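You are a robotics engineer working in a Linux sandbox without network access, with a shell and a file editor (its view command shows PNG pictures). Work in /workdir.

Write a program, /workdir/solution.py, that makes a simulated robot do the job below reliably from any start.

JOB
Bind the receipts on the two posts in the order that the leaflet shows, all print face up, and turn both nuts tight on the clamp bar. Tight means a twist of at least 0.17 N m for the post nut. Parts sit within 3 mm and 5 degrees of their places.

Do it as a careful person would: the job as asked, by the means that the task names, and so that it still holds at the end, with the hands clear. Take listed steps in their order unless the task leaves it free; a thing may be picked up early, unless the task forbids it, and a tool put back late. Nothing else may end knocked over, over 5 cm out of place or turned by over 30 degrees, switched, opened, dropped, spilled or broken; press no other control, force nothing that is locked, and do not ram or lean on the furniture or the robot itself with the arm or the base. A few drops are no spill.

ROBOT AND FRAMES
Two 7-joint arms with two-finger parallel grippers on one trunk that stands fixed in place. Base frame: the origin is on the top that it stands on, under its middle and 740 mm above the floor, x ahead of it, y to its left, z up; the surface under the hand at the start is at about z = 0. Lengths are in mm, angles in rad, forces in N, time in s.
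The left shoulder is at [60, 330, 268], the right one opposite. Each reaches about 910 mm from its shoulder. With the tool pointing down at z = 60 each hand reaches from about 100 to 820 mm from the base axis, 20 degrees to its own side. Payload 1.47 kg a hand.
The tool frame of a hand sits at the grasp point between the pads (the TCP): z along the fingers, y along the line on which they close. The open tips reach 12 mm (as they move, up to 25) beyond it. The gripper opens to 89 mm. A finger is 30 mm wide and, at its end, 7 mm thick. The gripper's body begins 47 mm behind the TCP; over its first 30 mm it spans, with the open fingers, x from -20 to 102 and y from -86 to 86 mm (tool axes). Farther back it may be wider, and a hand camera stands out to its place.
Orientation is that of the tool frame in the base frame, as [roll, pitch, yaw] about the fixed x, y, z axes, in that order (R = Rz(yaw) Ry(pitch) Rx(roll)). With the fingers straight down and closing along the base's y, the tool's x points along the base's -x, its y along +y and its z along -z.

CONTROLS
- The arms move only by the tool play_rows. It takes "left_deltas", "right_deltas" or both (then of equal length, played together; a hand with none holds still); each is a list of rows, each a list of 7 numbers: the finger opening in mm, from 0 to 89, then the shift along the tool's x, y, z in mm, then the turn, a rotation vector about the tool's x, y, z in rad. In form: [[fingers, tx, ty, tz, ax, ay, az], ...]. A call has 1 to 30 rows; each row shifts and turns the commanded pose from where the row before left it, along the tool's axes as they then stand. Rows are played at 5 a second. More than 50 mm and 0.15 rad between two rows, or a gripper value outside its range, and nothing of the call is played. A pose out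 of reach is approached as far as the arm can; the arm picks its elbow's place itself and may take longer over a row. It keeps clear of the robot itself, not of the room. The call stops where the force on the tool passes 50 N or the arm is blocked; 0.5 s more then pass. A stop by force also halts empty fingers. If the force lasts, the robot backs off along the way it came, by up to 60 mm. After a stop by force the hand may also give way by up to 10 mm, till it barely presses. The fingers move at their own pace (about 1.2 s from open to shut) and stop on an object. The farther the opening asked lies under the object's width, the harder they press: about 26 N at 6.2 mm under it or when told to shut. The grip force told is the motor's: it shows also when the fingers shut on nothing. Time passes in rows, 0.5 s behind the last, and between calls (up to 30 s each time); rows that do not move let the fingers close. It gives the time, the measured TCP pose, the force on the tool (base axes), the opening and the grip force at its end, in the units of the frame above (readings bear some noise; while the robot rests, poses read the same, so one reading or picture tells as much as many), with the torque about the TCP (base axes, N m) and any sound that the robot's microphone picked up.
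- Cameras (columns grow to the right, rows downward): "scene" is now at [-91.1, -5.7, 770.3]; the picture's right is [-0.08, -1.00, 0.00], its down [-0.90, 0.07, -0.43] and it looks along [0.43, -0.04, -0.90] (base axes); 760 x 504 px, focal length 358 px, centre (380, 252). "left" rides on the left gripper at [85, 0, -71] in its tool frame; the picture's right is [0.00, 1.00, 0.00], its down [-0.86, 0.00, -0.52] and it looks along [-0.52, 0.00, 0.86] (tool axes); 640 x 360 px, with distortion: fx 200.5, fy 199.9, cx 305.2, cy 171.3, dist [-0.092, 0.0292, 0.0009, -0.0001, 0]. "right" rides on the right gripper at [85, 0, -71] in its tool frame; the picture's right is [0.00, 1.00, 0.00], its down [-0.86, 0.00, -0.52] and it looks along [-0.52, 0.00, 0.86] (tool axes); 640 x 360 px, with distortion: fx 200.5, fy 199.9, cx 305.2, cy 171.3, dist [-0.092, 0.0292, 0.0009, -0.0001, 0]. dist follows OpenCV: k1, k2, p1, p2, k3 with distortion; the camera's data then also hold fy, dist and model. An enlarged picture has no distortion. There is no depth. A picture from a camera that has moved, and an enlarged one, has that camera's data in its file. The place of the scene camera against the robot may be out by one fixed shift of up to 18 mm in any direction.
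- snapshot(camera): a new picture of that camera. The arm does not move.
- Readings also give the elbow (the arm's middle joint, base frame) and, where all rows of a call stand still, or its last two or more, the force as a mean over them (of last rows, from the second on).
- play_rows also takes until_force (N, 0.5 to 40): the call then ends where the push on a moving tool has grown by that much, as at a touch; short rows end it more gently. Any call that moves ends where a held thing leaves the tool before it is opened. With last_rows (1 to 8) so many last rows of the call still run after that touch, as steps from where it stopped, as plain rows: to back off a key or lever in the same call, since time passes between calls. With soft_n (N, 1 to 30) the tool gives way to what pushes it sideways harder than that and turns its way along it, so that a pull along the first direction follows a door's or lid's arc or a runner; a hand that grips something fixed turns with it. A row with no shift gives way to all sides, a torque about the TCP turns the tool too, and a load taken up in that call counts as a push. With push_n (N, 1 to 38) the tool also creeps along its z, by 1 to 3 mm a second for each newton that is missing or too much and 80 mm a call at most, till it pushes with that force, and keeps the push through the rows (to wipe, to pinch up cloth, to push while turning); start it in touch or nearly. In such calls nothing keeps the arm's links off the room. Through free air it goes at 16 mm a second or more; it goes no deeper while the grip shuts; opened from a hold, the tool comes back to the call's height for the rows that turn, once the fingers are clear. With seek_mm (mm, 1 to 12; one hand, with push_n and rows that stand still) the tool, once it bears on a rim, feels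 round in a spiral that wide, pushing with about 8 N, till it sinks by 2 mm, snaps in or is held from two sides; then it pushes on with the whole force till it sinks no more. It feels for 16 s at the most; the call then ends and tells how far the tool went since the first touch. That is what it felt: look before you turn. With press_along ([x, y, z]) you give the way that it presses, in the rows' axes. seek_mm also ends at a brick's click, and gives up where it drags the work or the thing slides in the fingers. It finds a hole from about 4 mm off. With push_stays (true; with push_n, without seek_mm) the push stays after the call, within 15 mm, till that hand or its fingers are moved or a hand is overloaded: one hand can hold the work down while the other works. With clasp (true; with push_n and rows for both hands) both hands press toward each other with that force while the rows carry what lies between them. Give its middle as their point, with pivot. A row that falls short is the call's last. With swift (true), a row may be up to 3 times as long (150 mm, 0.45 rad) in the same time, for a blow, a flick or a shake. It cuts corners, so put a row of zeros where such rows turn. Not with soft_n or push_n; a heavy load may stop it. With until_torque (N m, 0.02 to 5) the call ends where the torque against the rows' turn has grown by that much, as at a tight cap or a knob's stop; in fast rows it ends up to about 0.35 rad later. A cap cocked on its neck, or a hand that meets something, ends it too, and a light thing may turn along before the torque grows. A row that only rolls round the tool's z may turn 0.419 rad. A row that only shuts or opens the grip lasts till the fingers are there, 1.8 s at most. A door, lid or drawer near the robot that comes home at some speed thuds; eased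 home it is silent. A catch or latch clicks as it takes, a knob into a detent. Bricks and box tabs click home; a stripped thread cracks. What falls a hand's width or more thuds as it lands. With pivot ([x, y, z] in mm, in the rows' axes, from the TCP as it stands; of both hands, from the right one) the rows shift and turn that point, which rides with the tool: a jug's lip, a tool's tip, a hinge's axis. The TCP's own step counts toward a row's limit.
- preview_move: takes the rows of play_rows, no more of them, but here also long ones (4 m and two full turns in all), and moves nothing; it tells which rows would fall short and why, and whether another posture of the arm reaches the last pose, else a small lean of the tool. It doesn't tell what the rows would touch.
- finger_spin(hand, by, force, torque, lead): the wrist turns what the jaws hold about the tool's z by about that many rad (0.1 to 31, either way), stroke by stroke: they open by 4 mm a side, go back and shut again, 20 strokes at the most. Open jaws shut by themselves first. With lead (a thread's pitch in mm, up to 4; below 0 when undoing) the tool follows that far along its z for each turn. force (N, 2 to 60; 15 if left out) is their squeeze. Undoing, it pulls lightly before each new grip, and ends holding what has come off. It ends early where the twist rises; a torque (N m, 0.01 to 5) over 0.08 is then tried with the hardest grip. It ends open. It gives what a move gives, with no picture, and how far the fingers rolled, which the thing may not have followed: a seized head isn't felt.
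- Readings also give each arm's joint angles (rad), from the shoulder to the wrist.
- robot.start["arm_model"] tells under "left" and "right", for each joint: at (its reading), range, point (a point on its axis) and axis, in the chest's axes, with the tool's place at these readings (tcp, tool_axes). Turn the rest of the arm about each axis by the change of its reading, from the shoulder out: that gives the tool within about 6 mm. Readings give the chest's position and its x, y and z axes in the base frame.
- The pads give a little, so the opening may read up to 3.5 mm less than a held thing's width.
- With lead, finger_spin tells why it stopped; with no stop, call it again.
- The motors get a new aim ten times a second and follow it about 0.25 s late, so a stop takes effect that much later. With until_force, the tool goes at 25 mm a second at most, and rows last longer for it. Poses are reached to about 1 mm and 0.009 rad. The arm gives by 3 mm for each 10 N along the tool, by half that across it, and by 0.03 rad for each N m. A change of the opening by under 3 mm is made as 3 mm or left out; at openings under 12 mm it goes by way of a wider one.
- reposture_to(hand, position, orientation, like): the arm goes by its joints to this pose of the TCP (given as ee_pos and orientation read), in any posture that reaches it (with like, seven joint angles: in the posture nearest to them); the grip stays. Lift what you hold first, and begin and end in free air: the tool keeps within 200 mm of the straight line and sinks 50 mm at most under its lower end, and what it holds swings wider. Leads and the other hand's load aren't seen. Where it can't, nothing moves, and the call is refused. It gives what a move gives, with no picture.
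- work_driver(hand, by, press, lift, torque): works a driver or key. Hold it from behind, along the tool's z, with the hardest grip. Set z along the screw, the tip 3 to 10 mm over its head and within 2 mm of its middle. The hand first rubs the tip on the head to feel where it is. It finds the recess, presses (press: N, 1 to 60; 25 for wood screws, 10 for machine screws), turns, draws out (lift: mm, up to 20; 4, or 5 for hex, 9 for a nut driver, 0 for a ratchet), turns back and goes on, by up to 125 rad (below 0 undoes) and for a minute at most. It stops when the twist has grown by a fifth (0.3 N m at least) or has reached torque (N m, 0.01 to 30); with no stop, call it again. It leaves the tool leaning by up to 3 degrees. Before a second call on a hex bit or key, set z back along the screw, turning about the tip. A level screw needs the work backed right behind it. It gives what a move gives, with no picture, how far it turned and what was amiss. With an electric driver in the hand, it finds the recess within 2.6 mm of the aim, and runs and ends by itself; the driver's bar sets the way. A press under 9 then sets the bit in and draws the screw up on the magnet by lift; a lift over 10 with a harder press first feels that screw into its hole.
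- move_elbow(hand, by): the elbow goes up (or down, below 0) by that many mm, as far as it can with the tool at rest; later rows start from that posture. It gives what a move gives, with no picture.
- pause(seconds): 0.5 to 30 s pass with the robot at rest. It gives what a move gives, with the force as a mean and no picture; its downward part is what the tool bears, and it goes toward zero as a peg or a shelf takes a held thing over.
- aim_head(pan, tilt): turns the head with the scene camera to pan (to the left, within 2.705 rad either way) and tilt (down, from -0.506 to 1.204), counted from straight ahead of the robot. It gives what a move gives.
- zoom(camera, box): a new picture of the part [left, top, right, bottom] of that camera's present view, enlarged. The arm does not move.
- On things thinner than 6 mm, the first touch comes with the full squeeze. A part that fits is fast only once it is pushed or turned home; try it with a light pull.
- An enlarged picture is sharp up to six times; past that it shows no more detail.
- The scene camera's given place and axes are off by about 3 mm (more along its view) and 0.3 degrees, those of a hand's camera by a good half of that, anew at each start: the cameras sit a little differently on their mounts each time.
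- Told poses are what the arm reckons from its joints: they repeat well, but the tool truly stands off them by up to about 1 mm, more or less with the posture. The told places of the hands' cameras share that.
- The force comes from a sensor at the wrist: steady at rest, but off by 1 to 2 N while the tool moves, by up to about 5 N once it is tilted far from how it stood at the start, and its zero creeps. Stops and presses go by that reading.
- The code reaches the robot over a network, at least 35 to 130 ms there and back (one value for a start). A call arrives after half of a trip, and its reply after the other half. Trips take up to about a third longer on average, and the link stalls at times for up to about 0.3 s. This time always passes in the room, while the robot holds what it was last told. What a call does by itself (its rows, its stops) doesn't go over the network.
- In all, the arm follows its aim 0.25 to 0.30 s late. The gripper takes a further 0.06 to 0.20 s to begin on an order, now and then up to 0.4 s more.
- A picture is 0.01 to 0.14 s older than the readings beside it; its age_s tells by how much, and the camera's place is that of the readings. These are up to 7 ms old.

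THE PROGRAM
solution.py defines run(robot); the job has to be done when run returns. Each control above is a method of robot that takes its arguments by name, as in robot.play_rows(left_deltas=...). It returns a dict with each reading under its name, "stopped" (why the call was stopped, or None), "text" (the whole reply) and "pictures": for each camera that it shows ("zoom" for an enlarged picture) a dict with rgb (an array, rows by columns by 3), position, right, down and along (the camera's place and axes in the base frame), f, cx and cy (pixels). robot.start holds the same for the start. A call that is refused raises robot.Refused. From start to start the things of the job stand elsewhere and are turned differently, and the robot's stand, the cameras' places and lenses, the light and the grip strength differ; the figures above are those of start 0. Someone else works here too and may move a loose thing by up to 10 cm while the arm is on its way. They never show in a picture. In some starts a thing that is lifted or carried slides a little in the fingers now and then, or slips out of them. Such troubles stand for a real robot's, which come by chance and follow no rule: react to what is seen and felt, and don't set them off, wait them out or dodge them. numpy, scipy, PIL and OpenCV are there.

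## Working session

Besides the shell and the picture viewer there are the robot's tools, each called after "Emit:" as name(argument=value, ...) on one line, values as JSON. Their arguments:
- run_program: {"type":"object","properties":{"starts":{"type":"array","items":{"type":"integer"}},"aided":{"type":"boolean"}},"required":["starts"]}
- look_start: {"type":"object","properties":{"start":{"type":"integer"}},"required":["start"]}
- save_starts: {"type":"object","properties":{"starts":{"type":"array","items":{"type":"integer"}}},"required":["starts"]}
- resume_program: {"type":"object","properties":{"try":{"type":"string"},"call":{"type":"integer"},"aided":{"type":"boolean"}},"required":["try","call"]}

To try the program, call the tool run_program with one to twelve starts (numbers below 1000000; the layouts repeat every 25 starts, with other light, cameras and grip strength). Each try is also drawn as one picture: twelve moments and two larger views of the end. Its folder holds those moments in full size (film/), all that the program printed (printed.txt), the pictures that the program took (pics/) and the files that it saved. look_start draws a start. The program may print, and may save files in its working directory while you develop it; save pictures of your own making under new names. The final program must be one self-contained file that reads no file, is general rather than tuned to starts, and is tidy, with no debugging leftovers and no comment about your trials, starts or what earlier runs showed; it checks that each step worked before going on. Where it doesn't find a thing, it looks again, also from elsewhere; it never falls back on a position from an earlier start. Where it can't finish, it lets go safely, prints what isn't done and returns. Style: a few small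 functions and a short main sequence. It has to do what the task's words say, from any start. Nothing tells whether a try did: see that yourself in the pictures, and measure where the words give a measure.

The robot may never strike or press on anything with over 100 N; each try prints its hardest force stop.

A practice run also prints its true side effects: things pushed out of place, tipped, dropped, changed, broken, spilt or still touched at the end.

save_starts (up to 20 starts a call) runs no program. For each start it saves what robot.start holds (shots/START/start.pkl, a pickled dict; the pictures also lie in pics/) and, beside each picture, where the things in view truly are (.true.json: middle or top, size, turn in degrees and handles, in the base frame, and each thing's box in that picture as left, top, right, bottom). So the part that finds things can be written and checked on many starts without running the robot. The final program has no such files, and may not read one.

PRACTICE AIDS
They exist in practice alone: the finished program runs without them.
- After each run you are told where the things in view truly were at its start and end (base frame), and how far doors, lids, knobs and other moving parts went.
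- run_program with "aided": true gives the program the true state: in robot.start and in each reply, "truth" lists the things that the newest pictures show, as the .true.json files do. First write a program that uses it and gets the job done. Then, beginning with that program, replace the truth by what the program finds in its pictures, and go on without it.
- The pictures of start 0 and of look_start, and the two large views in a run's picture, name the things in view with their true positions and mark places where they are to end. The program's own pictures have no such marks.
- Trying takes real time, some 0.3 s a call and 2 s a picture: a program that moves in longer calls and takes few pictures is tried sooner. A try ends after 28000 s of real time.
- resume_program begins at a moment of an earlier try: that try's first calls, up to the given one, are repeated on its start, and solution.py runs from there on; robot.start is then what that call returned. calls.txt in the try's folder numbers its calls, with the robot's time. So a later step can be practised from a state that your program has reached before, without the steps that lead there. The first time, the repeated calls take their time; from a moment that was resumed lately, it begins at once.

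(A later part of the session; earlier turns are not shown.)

```bash
cd /workdir && sed -n 1,400p src/d_job.py
```

```text
# ---------------------------------------------------------------- finding

ELBOW_ROOM = 270    # nearer than this to an arm's base, the binder is hard to work at
CELL = 3            # of the map of the top
GRID = np.stack(np.meshgrid(np.arange(0, 540, CELL), np.arange(-560, 420, CELL), 0), -1)[:, :, 0]
POST_BLOCKS = tuple((np.eye(4), (x - 4, y - 4, 0), (x + 4, y + 4, z)) for x, y, z in POSTS)


class Job:
    """The robot, and what is known of the binder: the pose of its back and the parts on its posts."""

    def __init__(self, robot):
        self.arms, self.head = [Arm(robot, "right"), Arm(robot, "left")], Head(robot)
        self.binder, self.stack = None, []
        self.held = None        # hand, part and the tool pose at which it was taken
        self.tried = []         # holds or stances that were tried in the present step
        self.setbacks = 0       # how many that step has had
        self.room = None        # how far the bare wood reaches round each cell of the top
        self.chance = np.random.default_rng(0)

    def park(self, but=None):
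        for arm in self.arms:
            if arm is not but:
                arm.park()

    def seat(self, part, post=0):
        """The place of the next part, in the frame of the back."""
        top = sum(below.size[2] for below, _ in self.stack if below != NUT) + part.size[2]
        return level(*POSTS[post, :2], top) if part == NUT else level(-6, 15.5 * (part == BAR), top)

    def blocks(self):
        """The stack, in the frame of the back."""
        return tuple(as_block(part, seat) for part, seat in self.stack)

    def is_bound(self, part, place):
        """Whether this is a nut on a post, or another part in its seat."""
        seats = [self.seat(NUT, post) for post in range(2)] if part.nut else [at for bound, at in self.stack if bound == part]
        return any(np.linalg.norm((self.binder @ seat - place)[:3, 3]) < 15 for seat in seats)

    def room_at(self, points):
        return np.nan_to_num(sample(self.room, (points - GRID[0, 0, :2]) / CELL))

    def at_binder(self, place):
        return (np.abs(apply(inv(self.binder), place[:3, 3])[:2]) < (150, 75)).all()


def top_sheet(stack):
    """The uppermost sheet of the binder, with what stands on it, and its seat."""
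    part, seat = ([(BACK, np.eye(4))] + [item for item in stack if item[0] not in (BAR, NUT)])[-1]
    above = tuple(as_block(*item) for item in stack if item[0] in (BAR, NUT))
    return part if part == BACK else replace(part, label=(), load=moved(inv(seat), POST_BLOCKS + above)), seat


def calibrate(arm):
    """Finds where the camera sits on the hand, by where it sees the fingers."""
    picture = arm.look(space_round(FINGERS, arm.tool, 12))
    place, (quality,) = fit(picture, FINGERS, arm.tool, (10, 0.002))
    note("calibrate", arm.name, quality, apply(inv(place), picture["position"]), keep("fingers", picture, part=FINGERS, place=place))  #D
    if quality > GOOD:
        arm.eye = apply(inv(place), picture["position"])


def overview(camera, middle, extent):
    return camera.look(apply(middle, np.c_[box_corners(-1, -1, 1, 1) * extent, np.zeros(4)]))


def survey(job):
    """Cameras that overlook the top, each with the middle and the extent of its share: the head, then the hands."""
    for _ in range(2):
        job.park()
        yield job.head, level(240, -80, 0), (290, 560)
    for arm, y in zip(np.repeat(job.arms, 2), (-450, -130, 130, 400)):
        job.park(but=arm)
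        arm.opening = 89
        arm.travel(level(job.chance.uniform(340, 400), y + job.chance.uniform(-40, 40), 300) @ DOWN)
        yield arm, level(240, y, 0), (290, 340)


def identify(camera, options, place, blocks=(), extent=35, fallen=False):
    """In which of these ways an enlarged picture shows the part to lie near this place, and its pose or None."""
    picture, blocks = camera.look(space_round(options[0], place, extent - 5)), [*blocks, *camera.blocks()]
    best = GOOD, None, options[0]
    for anyhow in range(1 + fallen):
        for part in options if best[0] < 0.75 else ():
            plane = along_ray(picture, place, place[2, 3] + part.size[2] - options[0].size[2])
            best = max(best, (*detect(picture, part, plane, (extent, extent), blocks, anyhow), part), key=lambda fit: fit[0])
    note("examine", best[2].name, best[2].lie, best[0], best[1], tried()[:best[1] is None], keep("examine", picture, part=best[2], place=place, blocks=blocks, extent=extent, fallen=fallen, found=best[1]))  #D
    return best[2], best[1]


def examine(camera, part, place, blocks=(), extent=35, fallen=False):
    """The part's pose, or None if it does not lie so near this place."""
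    return identify(camera, [part], place, blocks, extent, fallen)[1]


def sightings(job, options, height, fallen=False, looks=6):
    """In which way and at which level pose a part is seen to lie. The survey goes on only as far as they are asked for."""
    part = options[0]
    for camera, middle, extent in itertools.islice(survey(job), looks):
        picture, seen = overview(camera, middle, extent), []
        note("survey", part.name, keep("survey", picture, part=part, place=raised(middle, height), extent=extent, blocks=camera.blocks()))  #D
        for patch in patches(picture, part, raised(middle, height), extent, 7 if part.nut else 4):
            seen += [found for found in [identify(camera, options, patch, fallen=fallen)] if found[1] is not None]
            if seen and not part.nut:
                break
        for lie, place in sorted(seen, key=lambda found: found[1][1, 3]):
            top = height + lie.size[2] - part.size[2]
            yield lie, level(*place[:2, 3], place[2, 3] if fallen and place[2, 3] > top + 25 else top, yaw_of(place))


def place_binder(job, top, seat, place):
    """Takes the binder's pose from that of its uppermost sheet. The posts hide which way round a sheet lies."""
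    yaw = yaw_of(place)
    if top != BACK:
        yaw = yaw_of(job.binder) + wrap(2 * (yaw - yaw_of(job.binder))) / 2
    job.binder = level(*place[:2, 3], BACK.size[2], yaw) @ level(-seat[0, 3], 0, 0)


def find_binder(job):
    """Finds the binder by its uppermost sheet. If that is covered, the last pose seen stands."""
    top, seat = top_sheet(job.stack)
    for _, place in sightings(job, [top], BACK.size[2] + seat[2, 3], looks=6 if job.binder is None else 1):
        return place_binder(job, top, seat, place)
    if job.binder is None:
        raise NotFound("the binder is not to be seen")


def map_top(job):
    """Notes how far the bare wood reaches round each point of the top."""
    camera, middle, extent = next(survey(job))
    picture = overview(camera, middle, extent)
    tints = np.nan_to_num(tint(sample(picture["smooth"], project(picture, GRID))) - picture["wood"], nan=9)
    rough = cv2.morphologyEx(tints[..., 2], cv2.MORPH_GRADIENT, np.ones((3, 3))) > 0.22
    bare = (np.abs(cv2.blur(tints, (3, 3))) < (0.1, 0.14, 0.6)).all(-1) & ~rough
    job.room = CELL * cv2.distanceTransform(np.pad(bare, 1).astype(np.uint8), cv2.DIST_L2, 5)[1:-1, 1:-1]
    keep("spots", picture, part=BACK, spots=[], bare=bare)  #D


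def free_spots(job, part):
    """Level poses for the part on bare wood where the hands work at ease, the roomiest first."""
    map_top(job)
    nearest, elbow_room = (190, ELBOW_ROOM + 20) if part == BACK else (130, 230)
    easy = (GRID[..., 0] > nearest) & (GRID[..., 0] < 420)
    for arm in job.arms:
        easy &= np.linalg.norm(GRID[..., :2] - arm.base, axis=2) > elbow_room
    angles = np.arange(8) * np.pi / 8
    ends = (part.size[0] - part.size[1]) / 2 * np.c_[np.cos(angles), np.sin(angles)]
    rooms = [np.min([job.room_at(GRID[..., :2] + way * end) for way in (-1, 0, 1)], 0) for end in ends]
    score = np.minimum(np.max(rooms, 0), 80) - np.linalg.norm(GRID - (280, 0, 0), axis=2) / 40
    score, spots = score * easy, []
    while len(spots) < 5 and score.max() > part.size[1] / 2 + 5:
        at = np.unravel_index(score.argmax(), score.shape)
        spots.append(level(*GRID[at][:2], part.size[2], angles[np.argmax([each[at] for each in rooms])]))
        score[np.linalg.norm(GRID - GRID[at], axis=2) < 70] = 0
    note("spots", *spots)  #D
    return spots


# ---------------------------------------------------------------- picking up and putting down

def holding(part, place, turn, offset, lean):
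    """A tool pose in the frame of the part, with the fingers along its long sides and clear of what lies under it."""
    depth = {BACK: 7, BAR: 7, BAR_ON_EDGE: 7, NUT: 11, NUT_ON_EDGE: 20, NUT_FACE_DOWN: 16}.get(part, min(10, part.size[2]))
    if part.tab and 8 < place[2, 3] < 19:       # on the rails of its rest
        depth = 6
    tips = level(0, 0, 15 * abs(np.sin(lean)) - depth, turn) @ level(offset, 0, 0) @ DOWN @ pose(turn=(0, lean, 0))
    return drawn_back(tips, fingertip(part.size[1]))


def symmetric(part, place):
    """The poses in which the part looks as it does at this one."""
    count = {NUT: 8, NUT_FACE_DOWN: 8, BAR: 2, BAR_ON_EDGE: 2}.get(part, 1)
    return [place @ level(0, 0, 0, 2 * np.pi * i / count) for i in range(count)]


def bumps(job, part, tool):
    """Whether the gripper, open round this part, would touch the posts or the stack."""
    top = job.seat(COVER)[2, 3] - COVER.size[2]
    points = [contour(outline(BACK), np.zeros(3))[:, :3], contour(outline(COVER, -2), np.zeros(3), top, top)[:, :3] - (6, 0, 0),
              *(POSTS - (0, 0, below) for below in range(0, 70, 10))]
    x, y, z = apply(inv(tool) @ job.binder, np.vstack(points)).T
    aside = abs(y) - part.size[1] / 2
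    fingers = (abs(x) < 20) & (aside > 4) & (aside < np.where(z < -8, 48, 18)) & (z < 15)
    body = (abs(x) < 24 - z / 7) & (abs(y) < 65) & (z < -44)
    camera = (x > 55) & (x < 107) & (abs(y) < 22) & (z < -44)
    return (fingers | body | camera).any()


def wrist_reach(arm, tool):
    return np.linalg.norm(drawn_back(tool, 270)[:2, 3] - arm.base)


def awkwardness(job, arm, part, tool):
    """Grows with the reach, the wrist's winding, and the hand's nearness to its base, the binder and other things."""
    wide = part.size[1] / 2 + 47
    foremost = apply(tool, [(0, wide, -12), (0, -wide, -12), (102, 0, -50), (-40, 0, -150), (-50, 0, -270)])[:, 0].max()
    clutter = 0
    if tilt_of(tool) > 0.9:
        clutter = (job.room_at(apply(tool, [[(0, 0, -back) for back in range(60, 300, 40)]])[..., :2]) < 15).mean()
    return (np.linalg.norm(tool[:2, 3] - arm.base) / 400 + abs(arm.twist(tool)) / 8 + max(0, foremost - 490) / 30
            + max(0, 215 - wrist_reach(arm, tool)) / 8 + 20 * bumps(job, part, tool) + 2 * clutter)


def grasps(part):
    """Turn, offset along the part and lean of the holds to choose from. What has fallen over is held so that it can be swung back."""
    all_round = np.arange(24) * np.pi / 12
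    if part == NUT:
        return [(turn, 3 * (lean > 0), lean) for turn in all_round for lean in (0, 0.25, 0.5, 0.7, 0.85)]
    if part == FINGERTIP:
        return itertools.product(all_round[::2], [14], (0.25, 0.5, 0.75))
    if part.nut:
        return [(0, 5, -0.2), (0, 5, 0)] if part == NUT_ON_EDGE else [(turn, 10, 1.15) for turn in all_round]
    if part.lie == "face down":
        return itertools.product((0, np.pi), (-45, -30), (1.0, 0.85))
    offsets = (-6, 6, -25, -35, -50) if part == BACK else (0, -25, 25) if part.tab else (0, -20, 20, -45)
    return itertools.product((0, np.pi), offsets, (0, 0.25, 0.45, 0.65))


def slant(part):
    """The turn about the tool's axes after which a part, once let go, falls one step nearer to lying as it should."""
    turns = {BAR_ON_EDGE: (0.65, 0, 0), NUT_ON_EDGE: (0, 1.2, 0), NUT_FACE_DOWN: (0, -1.4, 0)}
    return turns.get(part, (0, -2.0 * (part.lie == "face down"), 0))


def same_footing(part, tool, other):
    """Whether the fingers come down in the same places at these two poses."""
    tips = [apply(each, (0, 0, fingertip(part.size[1]))) for each in (tool, other)]
    return np.linalg.norm(tips[0] - tips[1]) < 12 and abs(tool[:3, 1] @ other[:3, 1]) > 0.98


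def choose(job, part, place, onward=None):
    """The plainest hand and hold that reach the part and, if there are any, one of the paths onward."""
    def cost(option):
        arm, (_, offset, lean), hold = option
        flush = part.thin and (part == COVER or job.setbacks or job.tried)     # only a fingertip's corner gets at its edge
        worn = sum(1.5 for earlier in job.tried if same_footing(part, place @ hold, earlier))
        best = {"flat": (0, 0.25 * bool(flush)), "on edge": (0, -0.2), "face down": (-45, 1.0)}[part.lie]
        return awkwardness(job, arm, part, place @ hold) + abs(offset - best[0]) / 25 + 8 * abs(lean - best[1]) + worn

    options = [(arm, grasp, holding(part, place, *grasp)) for arm in job.arms for grasp in grasps(part)]
    for arm, grasp, hold in sorted(options, key=cost):
        tool, above = place @ hold, hover(place @ hold)
        if abs(arm.twist(above)) < 3.05 and 185 < wrist_reach(arm, above) < 760:
            paths = onward(arm, hold) if onward else [[above]]
            if paths:
                job.park(but=arm)
                there = [above, tool, above]
                if arm.reaches(there) and any(arm.reaches(there + arm.route(above, p[0]) + p[1:]) for p in paths):
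                    note("choose", arm.name, np.array(grasp), cost((arm, grasp, hold)))  #D
                    return arm, grasp
    raise OutOfReach("no hand reaches the " + part.name)


def take(arm, part, tool):
    """Goes down round the part and grips it. Tells whether it is between the fingers.

    The fingers reach farther as they shut, so the hand feels for what lies under the part and leaves room for that.
    """
    arm.opening = part.size[1] + 10
    growth = fingertip(part.size[1]) - fingertip(arm.opening)
    beyond = 3 / -tool[2, 2] if part.thin else 1
    if arm.move(hover(tool), drawn_back(tool, min(85, TRAVEL - tool[2, 3]))):
        touched = not arm.move(drawn_back(tool, -growth - beyond), until_force=4)
        short = growth - (inv(tool) @ arm.tool)[2, 3]
        if short < 7:
            arm.move(drawn_back(tool, short - 0.5 if touched and (part.thin or short > 0.5) else 0))
            arm.grip(part.size[1] - 7)
        note("take", part.name, tool, "short", short, (inv(tool) @ arm.tool)[:3, 3], "width", arm.width)  #D
    if not arm.holds(part):
        release(arm, part)
    return arm.holds(part)


def release(arm, part):
    arm.grip(part.size[1] + 9)
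    arm.move(hover(arm.aim), step=25)


def grasp_at(job, part, place, onward=None):
    """Looks at the part from close by and grips it. Returns the hand and the tool's pose in the frame of the part."""
    for _ in range(4):
        arm, grasp = choose(job, part, place, onward)
        arm.opening = 89
        arm.travel(hover(place @ holding(part, place, *grasp)))
        expected, place = place, examine(arm, part, place, fallen=job.setbacks > 0)
        if place is None or job.is_bound(part, place) and not job.is_bound(part, expected):
            raise NotFound("the %s is no longer where it was seen" % part.name)
        place = min(symmetric(part, place), key=lambda same: np.linalg.norm(turn_of(inv(expected) @ same)))
        if np.linalg.norm(turn_of(inv(expected) @ place)) < 0.2 and abs(place[2, 3] - expected[2, 3]) < 15:
            job.tried.append(place @ holding(part, place, *grasp))
            if take(arm, part, job.tried[-1]):
                return arm, inv(place) @ arm.aim
    raise NoGrip("the %s could not be gripped" % part.name)


def lowest(part, place):
    rim = outline(part)
    return min(apply(place, np.c_[rim, np.full(len(rim), z)])[:, 2].min() for z in (0, -part.size[2]))


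def pick(job, part, place, onward):
    """Grips the part and lifts it. At the binder it may be jammed on a post, so it is levelled and drawn straight up."""
    if tilt_of(place) > 0.3 and lowest(part, place) < 12 and job.setbacks % 3:
        raise NoGrip("the %s leans on something" % part.name)
    arm, hold = grasp_at(job, part, place, onward)
    job.held, place = (arm, part, arm.aim), arm.aim @ inv(hold)
    if job.at_binder(place):
        levelled = level(*place[:2, 3], place[2, 3] + 65 * np.sin(tilt_of(place)) + 2, yaw_of(place)) @ hold
        arm.move(levelled, at_height(levelled, TRAVEL), step=8, until_force=15)
    else:
        arm.move(drawn_back(arm.aim, 25), step=12)
    arm.move(hover(arm.aim), step=30)
    if not arm.holds(part):
        raise Setback("the %s slipped out" % part.name)
    return arm, hold


def fetch(job, part, onward):
    """Finds the part and lifts it. If it lies badly for that, it is put right instead, which counts as a setback."""
    fallen = job.setbacks > 0
    for lie, place in sightings(job, lies(part), part.size[2] + 12 * part.thin, fallen):
        if fallen or lie != part:
            lie, place = identify(visit(job, place), lies(part), raised(place, part.size[2] - lie.size[2]), fallen=fallen)
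        if place is None or job.is_bound(part, place):
            continue
        try:
            if lie == part:
                with contextlib.suppress(OutOfReach):
                    return pick(job, part, place, onward)
            set_aside(job, lie, place)
        except NotFound:
            continue
        except (OutOfReach, NoGrip):
            if not fallen:
                raise
            drag(job, lie, place)
        raise Setback("the %s had to be put right first" % part.name)
    raise NotFound("the %s is not to be seen" % part.name)


def put_down(job, tool):
    """Lowers what is held until it rests, about at this tool pose, and lets go."""
    arm, part, _ = job.held
    arm.move(raised(drawn_back(tool, 20), 20))
    arm.move(raised(tool, 10), raised(tool, -2), until_force=4)
    release(arm, part)
    job.held = None


def set_aside(job, part, place=None):
    """Lays the part on a free spot and returns that. One that has fallen over is set down slanted, so that it falls back."""
    turns = (0, 4) if part.lie == "flat" and not part.nut else (0, 4, 2, 6, 1, 3, 5, 7)
    spots = [spot @ level(0, 0, 0, turn * np.pi / 4) for spot in free_spots(job, part) for turn in turns]

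    def paths(arm, hold):
        tools = [spot @ hold @ pose(turn=slant(part)) for spot in spots]
        tools = [raised(tool, -lowest(part, tool @ inv(hold))) for tool in tools]
        return [[raised(hover(tool), max(0, tool[2, 3] - 35)), tool] for tool in tools if abs(arm.twist(tool)) < 2.8
                and 215 < wrist_reach(arm, tool) < 700 and awkwardness(job, arm, part, tool) < 3][:6]

    arm, hold = fetch(job, part, paths) if place is None else pick(job, part, place, paths)
    above, tool = reachable(arm, paths(arm, hold))[0]
    arm.move(at_height(arm.aim, above[2, 3]))
    arm.travel(above)
    put_down(job, tool)
    return tool @ inv(hold)


def drag(job, part, place):
    """Presses a fingertip on the part and slides it off the binder and toward bare wood, to lie flat and clear."""
    def merit(way):
        return job.at_binder(place) * way @ away / np.linalg.norm(way) / np.linalg.norm(away) - np.linalg.norm(way) / 300

    beside = apply(inv(job.binder), place[:3, 3])
    away = (place[:3, 3] - apply(job.binder, (np.clip(beside[0], -45, 45), 0, 0)))[:2]
    ways = [spot[:2, 3] - place[:2, 3] + 1e-3 for spot in free_spots(job, part)]
    way = max([*ways, 400 * away / np.linalg.norm(away)], key=merit)
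    way *= np.clip(np.linalg.norm(way), 50, 100) / np.linalg.norm(way)
    inner = np.maximum(0, np.array(part.size[:2]) / 2 - 14)
    point = level(*apply(place, (*np.clip(200 * (way @ place[:2, :2]) / np.linalg.norm(way), -inner, inner), 0)))
    arm, grasp = choose(job, FINGERTIP, point, lambda _, hold: [[level(*way, 0) @ point @ hold]])
    tool = point @ holding(FINGERTIP, point, *grasp)
    arm.opening = 0
    arm.travel(hover(tool))
    arm.move(drawn_back(tool, 40))
    arm.move(drawn_back(tool, -15), until_force=3)
    note("drag", part.name, place, way, "short", -(inv(tool) @ arm.tool)[2, 3])  #D
    arm.move(level(*way, 0) @ arm.aim, step=7, push_n=4, press_along=(-arm.aim[2, :3]).tolist())
    note("dragged", arm.tool)  #D
    arm.lift()


def make_room(job):
    """Moves the empty binder to where both hands get at it."""
    if min(np.linalg.norm(job.binder[:2, 3] - arm.base) for arm in job.arms) < ELBOW_ROOM:
        job.binder = set_aside(job, BACK)
```

```bash
cd /workdir && sed -n 400,740p src/d_job.py; cat src/z_debug.py
```

```text
def reachable(arm, paths):
    paths = [path for path in paths if arm.reaches(path)]
    if not paths:
        raise Setback("the %s hand cannot get there with what it holds" % arm.name)
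    return paths


def recover(job):
    """Puts back what is held and clears the hands away."""
    if job.held and job.held[0].holds(job.held[1]):
        arm, _, tool = job.held
        arm.lift()
        arm.move(*arm.route(arm.aim, hover(tool)))
        put_down(job, tool)
    job.held = None
    for arm in job.arms:
        if not arm.parked:
            arm.grip(arm.width + 10)
            arm.park()


# ---------------------------------------------------------------- binding

def viewpoint(tool, side):
    """From where the hand sees the binder beside what it holds."""
    ahead = level(*tool[:2, 3], TRAVEL, yaw_of(tool))
    return ahead @ level(-30, 105 * side, 0) @ inv(ahead) @ at_height(tool, TRAVEL)


def ways_to(job, part, seat):
    """Gives, for a hand and a hold, the paths from a viewpoint to the seat."""
    def paths(arm, hold):
        goals = [job.binder @ same @ hold for same in symmetric(part, seat)]
        goals = [goal for goal in goals if abs(arm.twist(goal)) < 2.95 and (part != NUT or tilt_of(goal) < 0.2)
                 and wrist_reach(arm, goal) > 200 and not bumps(job, part, goal)]
        goals = sorted(goals, key=lambda goal: abs(arm.twist(goal)))[:3]
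        return [[view, at_height(goal, TRAVEL), goal] for goal in goals
                for view in sorted((viewpoint(goal, 1), viewpoint(goal, -1)), key=lambda view: np.linalg.norm((view - arm.aim)[:2, 3]))
                if view[0, 3] < 480]
    return paths


def in_hand(arm, part, hold):
    """The tool's pose in the frame of the held part, as the camera sees it."""
    guess = arm.tool @ inv(hold)
    picture = arm.look(space_round(part, guess, 12))
    place, shares = fit(picture, part, guess, (3, 0.03) if part == NUT else (6, 0.15), arm.blocks())
    note("in hand", np.array(shares), inv(guess) @ place, keep("held", picture, part=part, place=place, guess=guess, blocks=arm.blocks(), tool=arm.tool))  #D
    if shares[0] < GOOD or not arm.holds(part):
        raise Setback("the %s is not in the hand as it should be" % part.name)
    return inv(place) @ arm.tool


def spot_binder(job, arm, stack, blocks=(), extent=35):
    """Brings the binder's pose up to date by the uppermost sheet of this stack. Tells whether that was seen."""
    top, seat = top_sheet(stack)
    place = examine(arm, top, job.binder @ seat, blocks, extent)
    if place is not None:
        place_binder(job, top, seat, place)
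    return place is not None


def measure_posts(job, arm, blocks):
    """Refines the binder's pose by the back and its posts. Tells whether they were seen."""
    picture = arm.look(np.vstack([space_round(BACK, job.binder, 15), apply(job.binder, POSTS + (0, 0, 8))]))
    back, blocks, place = replace(BACK, load=job.blocks()), [*blocks, *arm.blocks()], job.binder
    for _ in range(2):
        place, shares = fit(picture, back, level(*place[:2, 3], BACK.size[2], yaw_of(place)), (1.5, 0.002), blocks)
    note("posts", np.array(shares), place, keep("binder", picture, part=back, place=place, guess=job.binder, blocks=blocks, tool=arm.tool))  #D
    seen = min(shares[0], np.mean(shares)) > GOOD
    if seen:
        job.binder = place
    return seen


def line_up(job, arm, part, seat, hold, attempt):
    """Measures the held part and the posts, and brings its holes just over them. Returns the tool's goal, or None."""
    paths = reachable(arm, ways_to(job, part, seat)(arm, hold))
    view, _, goal = paths[attempt % len(paths)]
    seat, expected = inv(job.binder) @ goal @ inv(hold), job.binder
    arm.travel(view)
    hold = in_hand(arm, part, hold)
    blocks = [as_block(part, arm.tool @ inv(hold))]
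    if not spot_binder(job, arm, job.stack, blocks) and not measure_posts(job, arm, blocks):
        arm.travel(raised(view, 110) @ pose((60, 0, 0)))
        spot_binder(job, arm, job.stack, [as_block(part, arm.tool @ inv(hold))], 130)
        return None
    shifted = np.linalg.norm(apply(job.binder, POSTS) - apply(expected, POSTS), axis=1).max() > 45
    if shifted or not measure_posts(job, arm, blocks):
        return None
    above = raised(job.binder @ seat @ hold, POSTS[0, 2] + 14 + part.size[2] - seat[2, 3])
    arm.move(at_height(above, max(TRAVEL, above[2, 3])), above)
    return job.binder @ seat @ in_hand(arm, part, hold)


def lower(arm, part, goal):
    """Slides the part down the posts, feeling for the way where it catches. Tells whether it may be let go."""
    goal = raised(goal, {BAR: -0.7, COVER: 1.5, NUT: 6}.get(part, 6 if part.thin else 0))

    def caught():
        return arm.tool[2, 3] > goal[2, 3] + 1.9 and arm.holds(part)

    arm.sink(goal)
    note("lower: left", arm.tool[2, 3] - goal[2, 3])  #D
    for _ in range(0 if arm.stretched else 2):
        if caught():
            arm.move(at_height(arm.aim, goal[2, 3]), step=4, until_force=7)
            note("pushed: left", arm.tool[2, 3] - goal[2, 3])  #D
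        if caught():
            arm.play(arm.rest(3), push_n=6, seek_mm=2, press_along=(-arm.aim[2, :3]).tolist())
            note("sought: left", arm.tool[2, 3] - goal[2, 3])  #D
    return not caught()


def thread(job, part, seat):
    """Fetches the part and puts it on the posts. Returns the hand, which still holds it."""
    arm, hold = fetch(job, part, ways_to(job, part, seat))
    for attempt in range(6):
        goal = line_up(job, arm, part, seat, hold, attempt)
        if goal is not None:
            if lower(arm, part, goal) or (arm.tool @ inv(hold))[2, 3] < 60:
                return arm
            arm.lift()
    raise Setback("the %s does not go onto the posts" % part.name)


def visit(job, place):
    """Brings an empty hand to where it sees this place from the side, if need be past the binder, and returns it."""
    def effort(arm, view, turn):
        behind = (view - place)[:2, 3] @ (job.binder - place)[:2, 3] > 0 and job.at_binder(place)
        turning = 2 if arm.parked else abs(arm.twist(view) - arm.twist(arm.aim)) / 3
        return awkwardness(job, arm, BAR, view) + turning + 3 * behind + 4 * (turn % 2)

    options = [(arm, viewpoint(level(*place[:3, 3], yaw_of(place) + turn * np.pi / 2) @ DOWN, side), turn)
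               for arm in job.arms for turn in range(4) for side in (1, -1)]
    for arm, view, _ in sorted(options, key=lambda option: effort(*option)):
        job.park(but=arm)
        if abs(arm.twist(view)) < 2.95 and arm.reaches([view]):
            arm.opening = 89
            arm.travel(view)
            return arm
    raise Setback("no hand gets a view")


def on_posts(job, part, seat):
    """The part's pose if it is on the posts, at whatever height."""
    arm, model = visit(job, job.binder), replace(part, label=(), load=() if part == NUT else moved(inv(seat), POST_BLOCKS))
    place = examine(arm, model, job.binder @ seat) if spot_binder(job, arm, job.stack + [(part, seat)]) else None
    if place is None or not measure_posts(job, arm, [as_block(part, place)]):
        return None
    place = min(symmetric(part, place), key=lambda same: np.linalg.norm(turn_of(inv(job.binder @ seat) @ same)))
    off = inv(job.binder @ seat) @ place
    note("on posts", part.name, off)  #D
    return place if np.abs(off[:2, 3]).max() < 6 and off[2, 3] > -4 else None


def regrip(job, part, place):
    """Takes hold of a part that is on the posts, a nut with the fingers straight down. Returns the hand and the hold."""
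    return grasp_at(job, part, place, lambda _, hold: [[hover(place @ hold)]] * (part != NUT or tilt_of(hold) < 0.1))


def bind(job, part, seat):
    """Puts the part on the posts and checks that it lies in its seat."""
    def seated():
        return place is not None and place[2, 3] < (job.binder @ seat)[2, 3] + 2.2

    place = on_posts(job, part, seat) if job.setbacks else None
    if part == NUT or not seated():
        if place is None:
            arm = thread(job, part, seat)
        else:
            arm, hold = regrip(job, part, place)
            lower(arm, part, at_height(place, (job.binder @ seat)[2, 3]) @ hold)
        job.held = None
        if part == NUT:
            run_down(arm, (job.binder @ seat)[2, 3])
        release(arm, part)
        place = on_posts(job, part, seat)
        if not seated():
            raise Setback("the %s does not lie in its seat" % part.name)
    job.stack.append((part, seat))


# ---------------------------------------------------------------- tightening

TIGHT = 0.21        # N m, with some margin
FACET = np.pi / 4   # the fingers grip a nut best on its flats, which lie this far apart
WRIST = 2.7         # how far the last joint is turned either way


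def wind_back(arm, centre, facets):
    """Opens, goes back to the centre, winds the wrist back and grips the nut again. Returns the torque's zero."""
    arm.grip(37)
    arm.aim = arm.tool
    arm.move(level(*centre, yaw_of(arm.tool)) @ DOWN)
    arm.roll(-FACET * facets)
    zero = arm.torque
    arm.grip(15)
    if not arm.holds(NUT):
        raise Setback("the nut is not between the fingers")
    return zero


def run_down(arm, top):
    """Spins the gripped nut, whose top is to end at this height, in long strokes until it is snug."""
    centre = (*arm.tool[:2, 3], top - 9.5 + fingertip(NUT.size[1]))
    for stroke in range(16):
        if stroke or arm.wrist > 1:
            wind_back(arm, centre, int((WRIST + arm.wrist) / FACET))
        free = arm.roll(WRIST - arm.wrist, push_n=5, until_torque=0.1)
        note("  run", arm.tool, "w", arm.width, "wrist", arm.wrist)  #D
        if not free:
            return
    raise Setback("the nut does not get snug")


def stances(job, seat):
    """Ways for one hand to turn this nut while the other blocks the far end of the stack, the plainest first.

    Each gives the blocking hand with its path, and the turning hand with its pose in the middle of a stroke.
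    """
    nut, found = job.binder @ seat, []
    far_end = job.binder @ level(-6, 0, 38, np.pi * (seat[0, 3] > 0)) @ level(48, -WAD_SIZE[1] / 2, 0)
    for (blocker, turner), swing, lean, roll in itertools.product(
            itertools.permutations(job.arms), (0, 0.5, 1, 1.5), (0.4, 0.7), (-np.pi / 2, np.pi / 2)):
        slant = level(0, -15 * np.cos(swing) - 6 * np.sin(swing), 0, -swing) @ pose(turn=(0, lean, 0)) @ level(0, 0, 0, roll)
        beside, against = (drawn_back(far_end @ level(0, -gap, 0) @ slant @ DOWN, fingertip(0)) for gap in (12, 0))
        wrist = drawn_back(against, 270)
        grips = [level(*nut[:3, 3], turner.bearing(nut) + twist) @ holding(NUT, nut, 0, 0, 0) for twist in (-1.4, 0, 1.4)]
        grip = min(grips, key=lambda tool: tool[:2, 0] @ (wrist - nut)[:2, 3])
        reaches = np.array([np.linalg.norm(at[:2, 3] - arm.base) for arm, at in ((blocker, wrist), (turner, nut))])
        crowding = max(0, against[:2, 0] @ (nut - against)[:2, 3])
        if abs(blocker.twist(against)) < 2.7 and reaches.min() > 190 and wrist[0, 3] < 540:
            cost = np.maximum(reaches, 330).sum() + 2 * crowding + 20 * abs(blocker.twist(against)) - 150 * lean
            found.append((cost, blocker, [at_height(beside, TRAVEL), beside, against], turner, grip))
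    return [stance[1:] for stance in sorted(found, key=lambda stance: stance[0])]


def block(job, seat):
    """Sets one hand against the stack, so that it cannot turn along with this nut. Returns the stance."""
    job.park()
    for blocker, path, turner, grip in stances(job, seat)[len(job.tried):]:
        strokes = [grip @ pose(turn=(0, 0, way * FACET)) for way in (-1, 1)]
        job.tried.append(path)
        if reach_together({blocker: path, turner: [hover(grip), *strokes]}):
            note("stance", blocker.name, path[2], grip)  #D
            blocker.opening = 0
            blocker.travel(path[0])
            if not blocker.move(path[1], until_force=5):
                raise Setback("something is in the way beside the binder")
            blocker.move(path[2], step=5, until_force=3)
            return blocker, path, turner, grip
    job.tried = []
    raise Setback("the hands cannot both get at the binder")


def turn_tight(arm):
    """Turns the gripped nut in short steps until its twist, read at rest, has twice been tight.

    Returns how far it turned before the first of these readings.
    """
    centre, tight = arm.tool[:3, 3], []
    for step in range(120):
        if step % 8 == 0:
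            zero = wind_back(arm, centre, 2 if step else 1)
        arm.roll(FACET / 4)
        note("  turn", arm.tool, "w", arm.width, "twist", arm.torque - zero, "wrist", arm.wrist, "turned", (step + 1) * FACET / 4)  #D
        if arm.torque - zero > TIGHT and arm.holds(NUT):
            tight.append(step * FACET / 4)
        if len(tight) == 2:
            return tight[0]
    raise Setback("the nut does not get tight")


def tighten(job, seat):
    """Tightens a nut that is down. Returns how far it turned."""
    arm = visit(job, job.binder)
    spot_binder(job, arm, job.stack)
    if not measure_posts(job, arm, ()):
        raise Setback("the binder has moved")
    blocker, path, arm, grip = block(job, seat)
    arm.opening = 89
    arm.travel(hover(grip))
    place = examine(arm, NUT, job.binder @ seat)
    if place is None or not take(arm, NUT, level(*place[:2, 3], grip[2, 3], yaw_of(grip)) @ DOWN):
        raise Setback("the nut could not be gripped")
    turned = turn_tight(arm)
    release(arm, NUT)
    blocker.move(path[1])
    arm.park()
    return turned


def tighten_both(job):
    """Each nut eases the other as it squeezes the stack, so they are tightened in turn until one stays put."""
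    for count, (_, seat) in enumerate(job.stack[-2:] * 4):
        if insist(job, tighten, seat) < 1.2 and count > 0:
            return
    raise Setback("the nuts keep turning")


# ---------------------------------------------------------------- the job

def insist(job, step, *arguments):
    """Does a step, and after a setback clears up, looks for the binder and begins it anew."""
    job.tried = []
    for job.setbacks in range(12):
        try:
            if job.setbacks and step is not find_binder:
                find_binder(job)
            return step(job, *arguments)
        except Setback as setback:
            print("Setback:", setback)
            trouble = setback
            recover(job)
    raise trouble


def run(robot):
    job = Job(robot)
    try:
        for arm in job.arms:
            calibrate(arm)
        insist(job, find_binder)
        insist(job, make_room)
        insist(job, set_aside, COVER)       # it may lie on parts that go on before it
        for part in LEAFLET_ORDER:
            insist(job, bind, part, job.seat(part))
        for post in range(2):
            insist(job, bind, NUT, job.seat(NUT, post))
        tighten_both(job)
        print("Done: the receipts are bound and both nuts are tight.")
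    except (Setback, robot.Refused) as trouble:
        missing = [part.name for part in (*LEAFLET_ORDER, NUT, NUT)[len(job.stack):]]
        print("Not done: %s. Still to do: %s." % (trouble, ", ".join(missing + ["the last tightening"])))
    recover(job)


import pickle, time
np.set_printoptions(precision=2, suppress=True, linewidth=200)
LOG, CALLS = [], [0, 0.0]


def show(place):
    return "[%.1f %.1f %.1f y%.1f t%.1f]" % (*place[:3, 3], np.degrees(yaw_of(place)), np.degrees(tilt_of(place)))


OUT = open("notes.txt", "w", buffering=1)
plain_print = print


def print(*items):
    plain_print(*items, file=OUT)
    if not str(items[0]).split()[0].isdigit() and items[0] != "bound":
        plain_print(*items)


def note(*items):
    print("%4.0f #%d" % (CALLS[1], CALLS[0]), *[show(i) if getattr(i, "shape", 0) == (4, 4) else "%.2f" % i if isinstance(i, (float, np.floating)) else i for i in items])


def keep(tag, picture, **more):
    if "part" in more:
        more["part"] = dict(more["part"].__dict__)
    LOG.append(dict(tag=tag, t=CALLS[1], picture={k: v for k, v in picture.items() if k != "smooth"}, **more))
    return len(LOG) - 1


def tell(arm, reply, done):
    lines = [l for l in reply["text"].splitlines() if not l.startswith(("left_", "right_", "time", "chest", "head", "left joints", "right joints", "stopped", "picture", "stops so far"))]
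    if not done or lines:
        note("  !", arm.name, arm.tool, "w", arm.width, "F", reply[arm.name + "_ft_force"], (reply["stopped"] or "")[:90], str(lines)[:220])


def tried():
    best = sorted(TRIED, key=lambda t: -t[0])[:2]
    del TRIED[:]
    return ["%.2f %s" % (q, show(p)) for q, p in best]


class Spy:
    def __init__(self, robot):
        self.robot = robot

    def __getattr__(self, name):
        thing = getattr(self.robot, name)
        if name in ("start", "Refused"):
            return thing

        def call(**arguments):
            reply = thing(**arguments)
            CALLS[0] += 1
            CALLS[1] = reply.get("time", CALLS[1])
            return reply
        return call


plain_run = run


def run(robot):
    began = time.process_time()
    try:
        plain_run(Spy(robot))
    finally:
        pickle.dump(LOG, open("log.pkl", "wb"))
        print("end: robot time %.0f, calls %d, cpu %.0f" % (CALLS[1], CALLS[0], time.process_time() - began))
```

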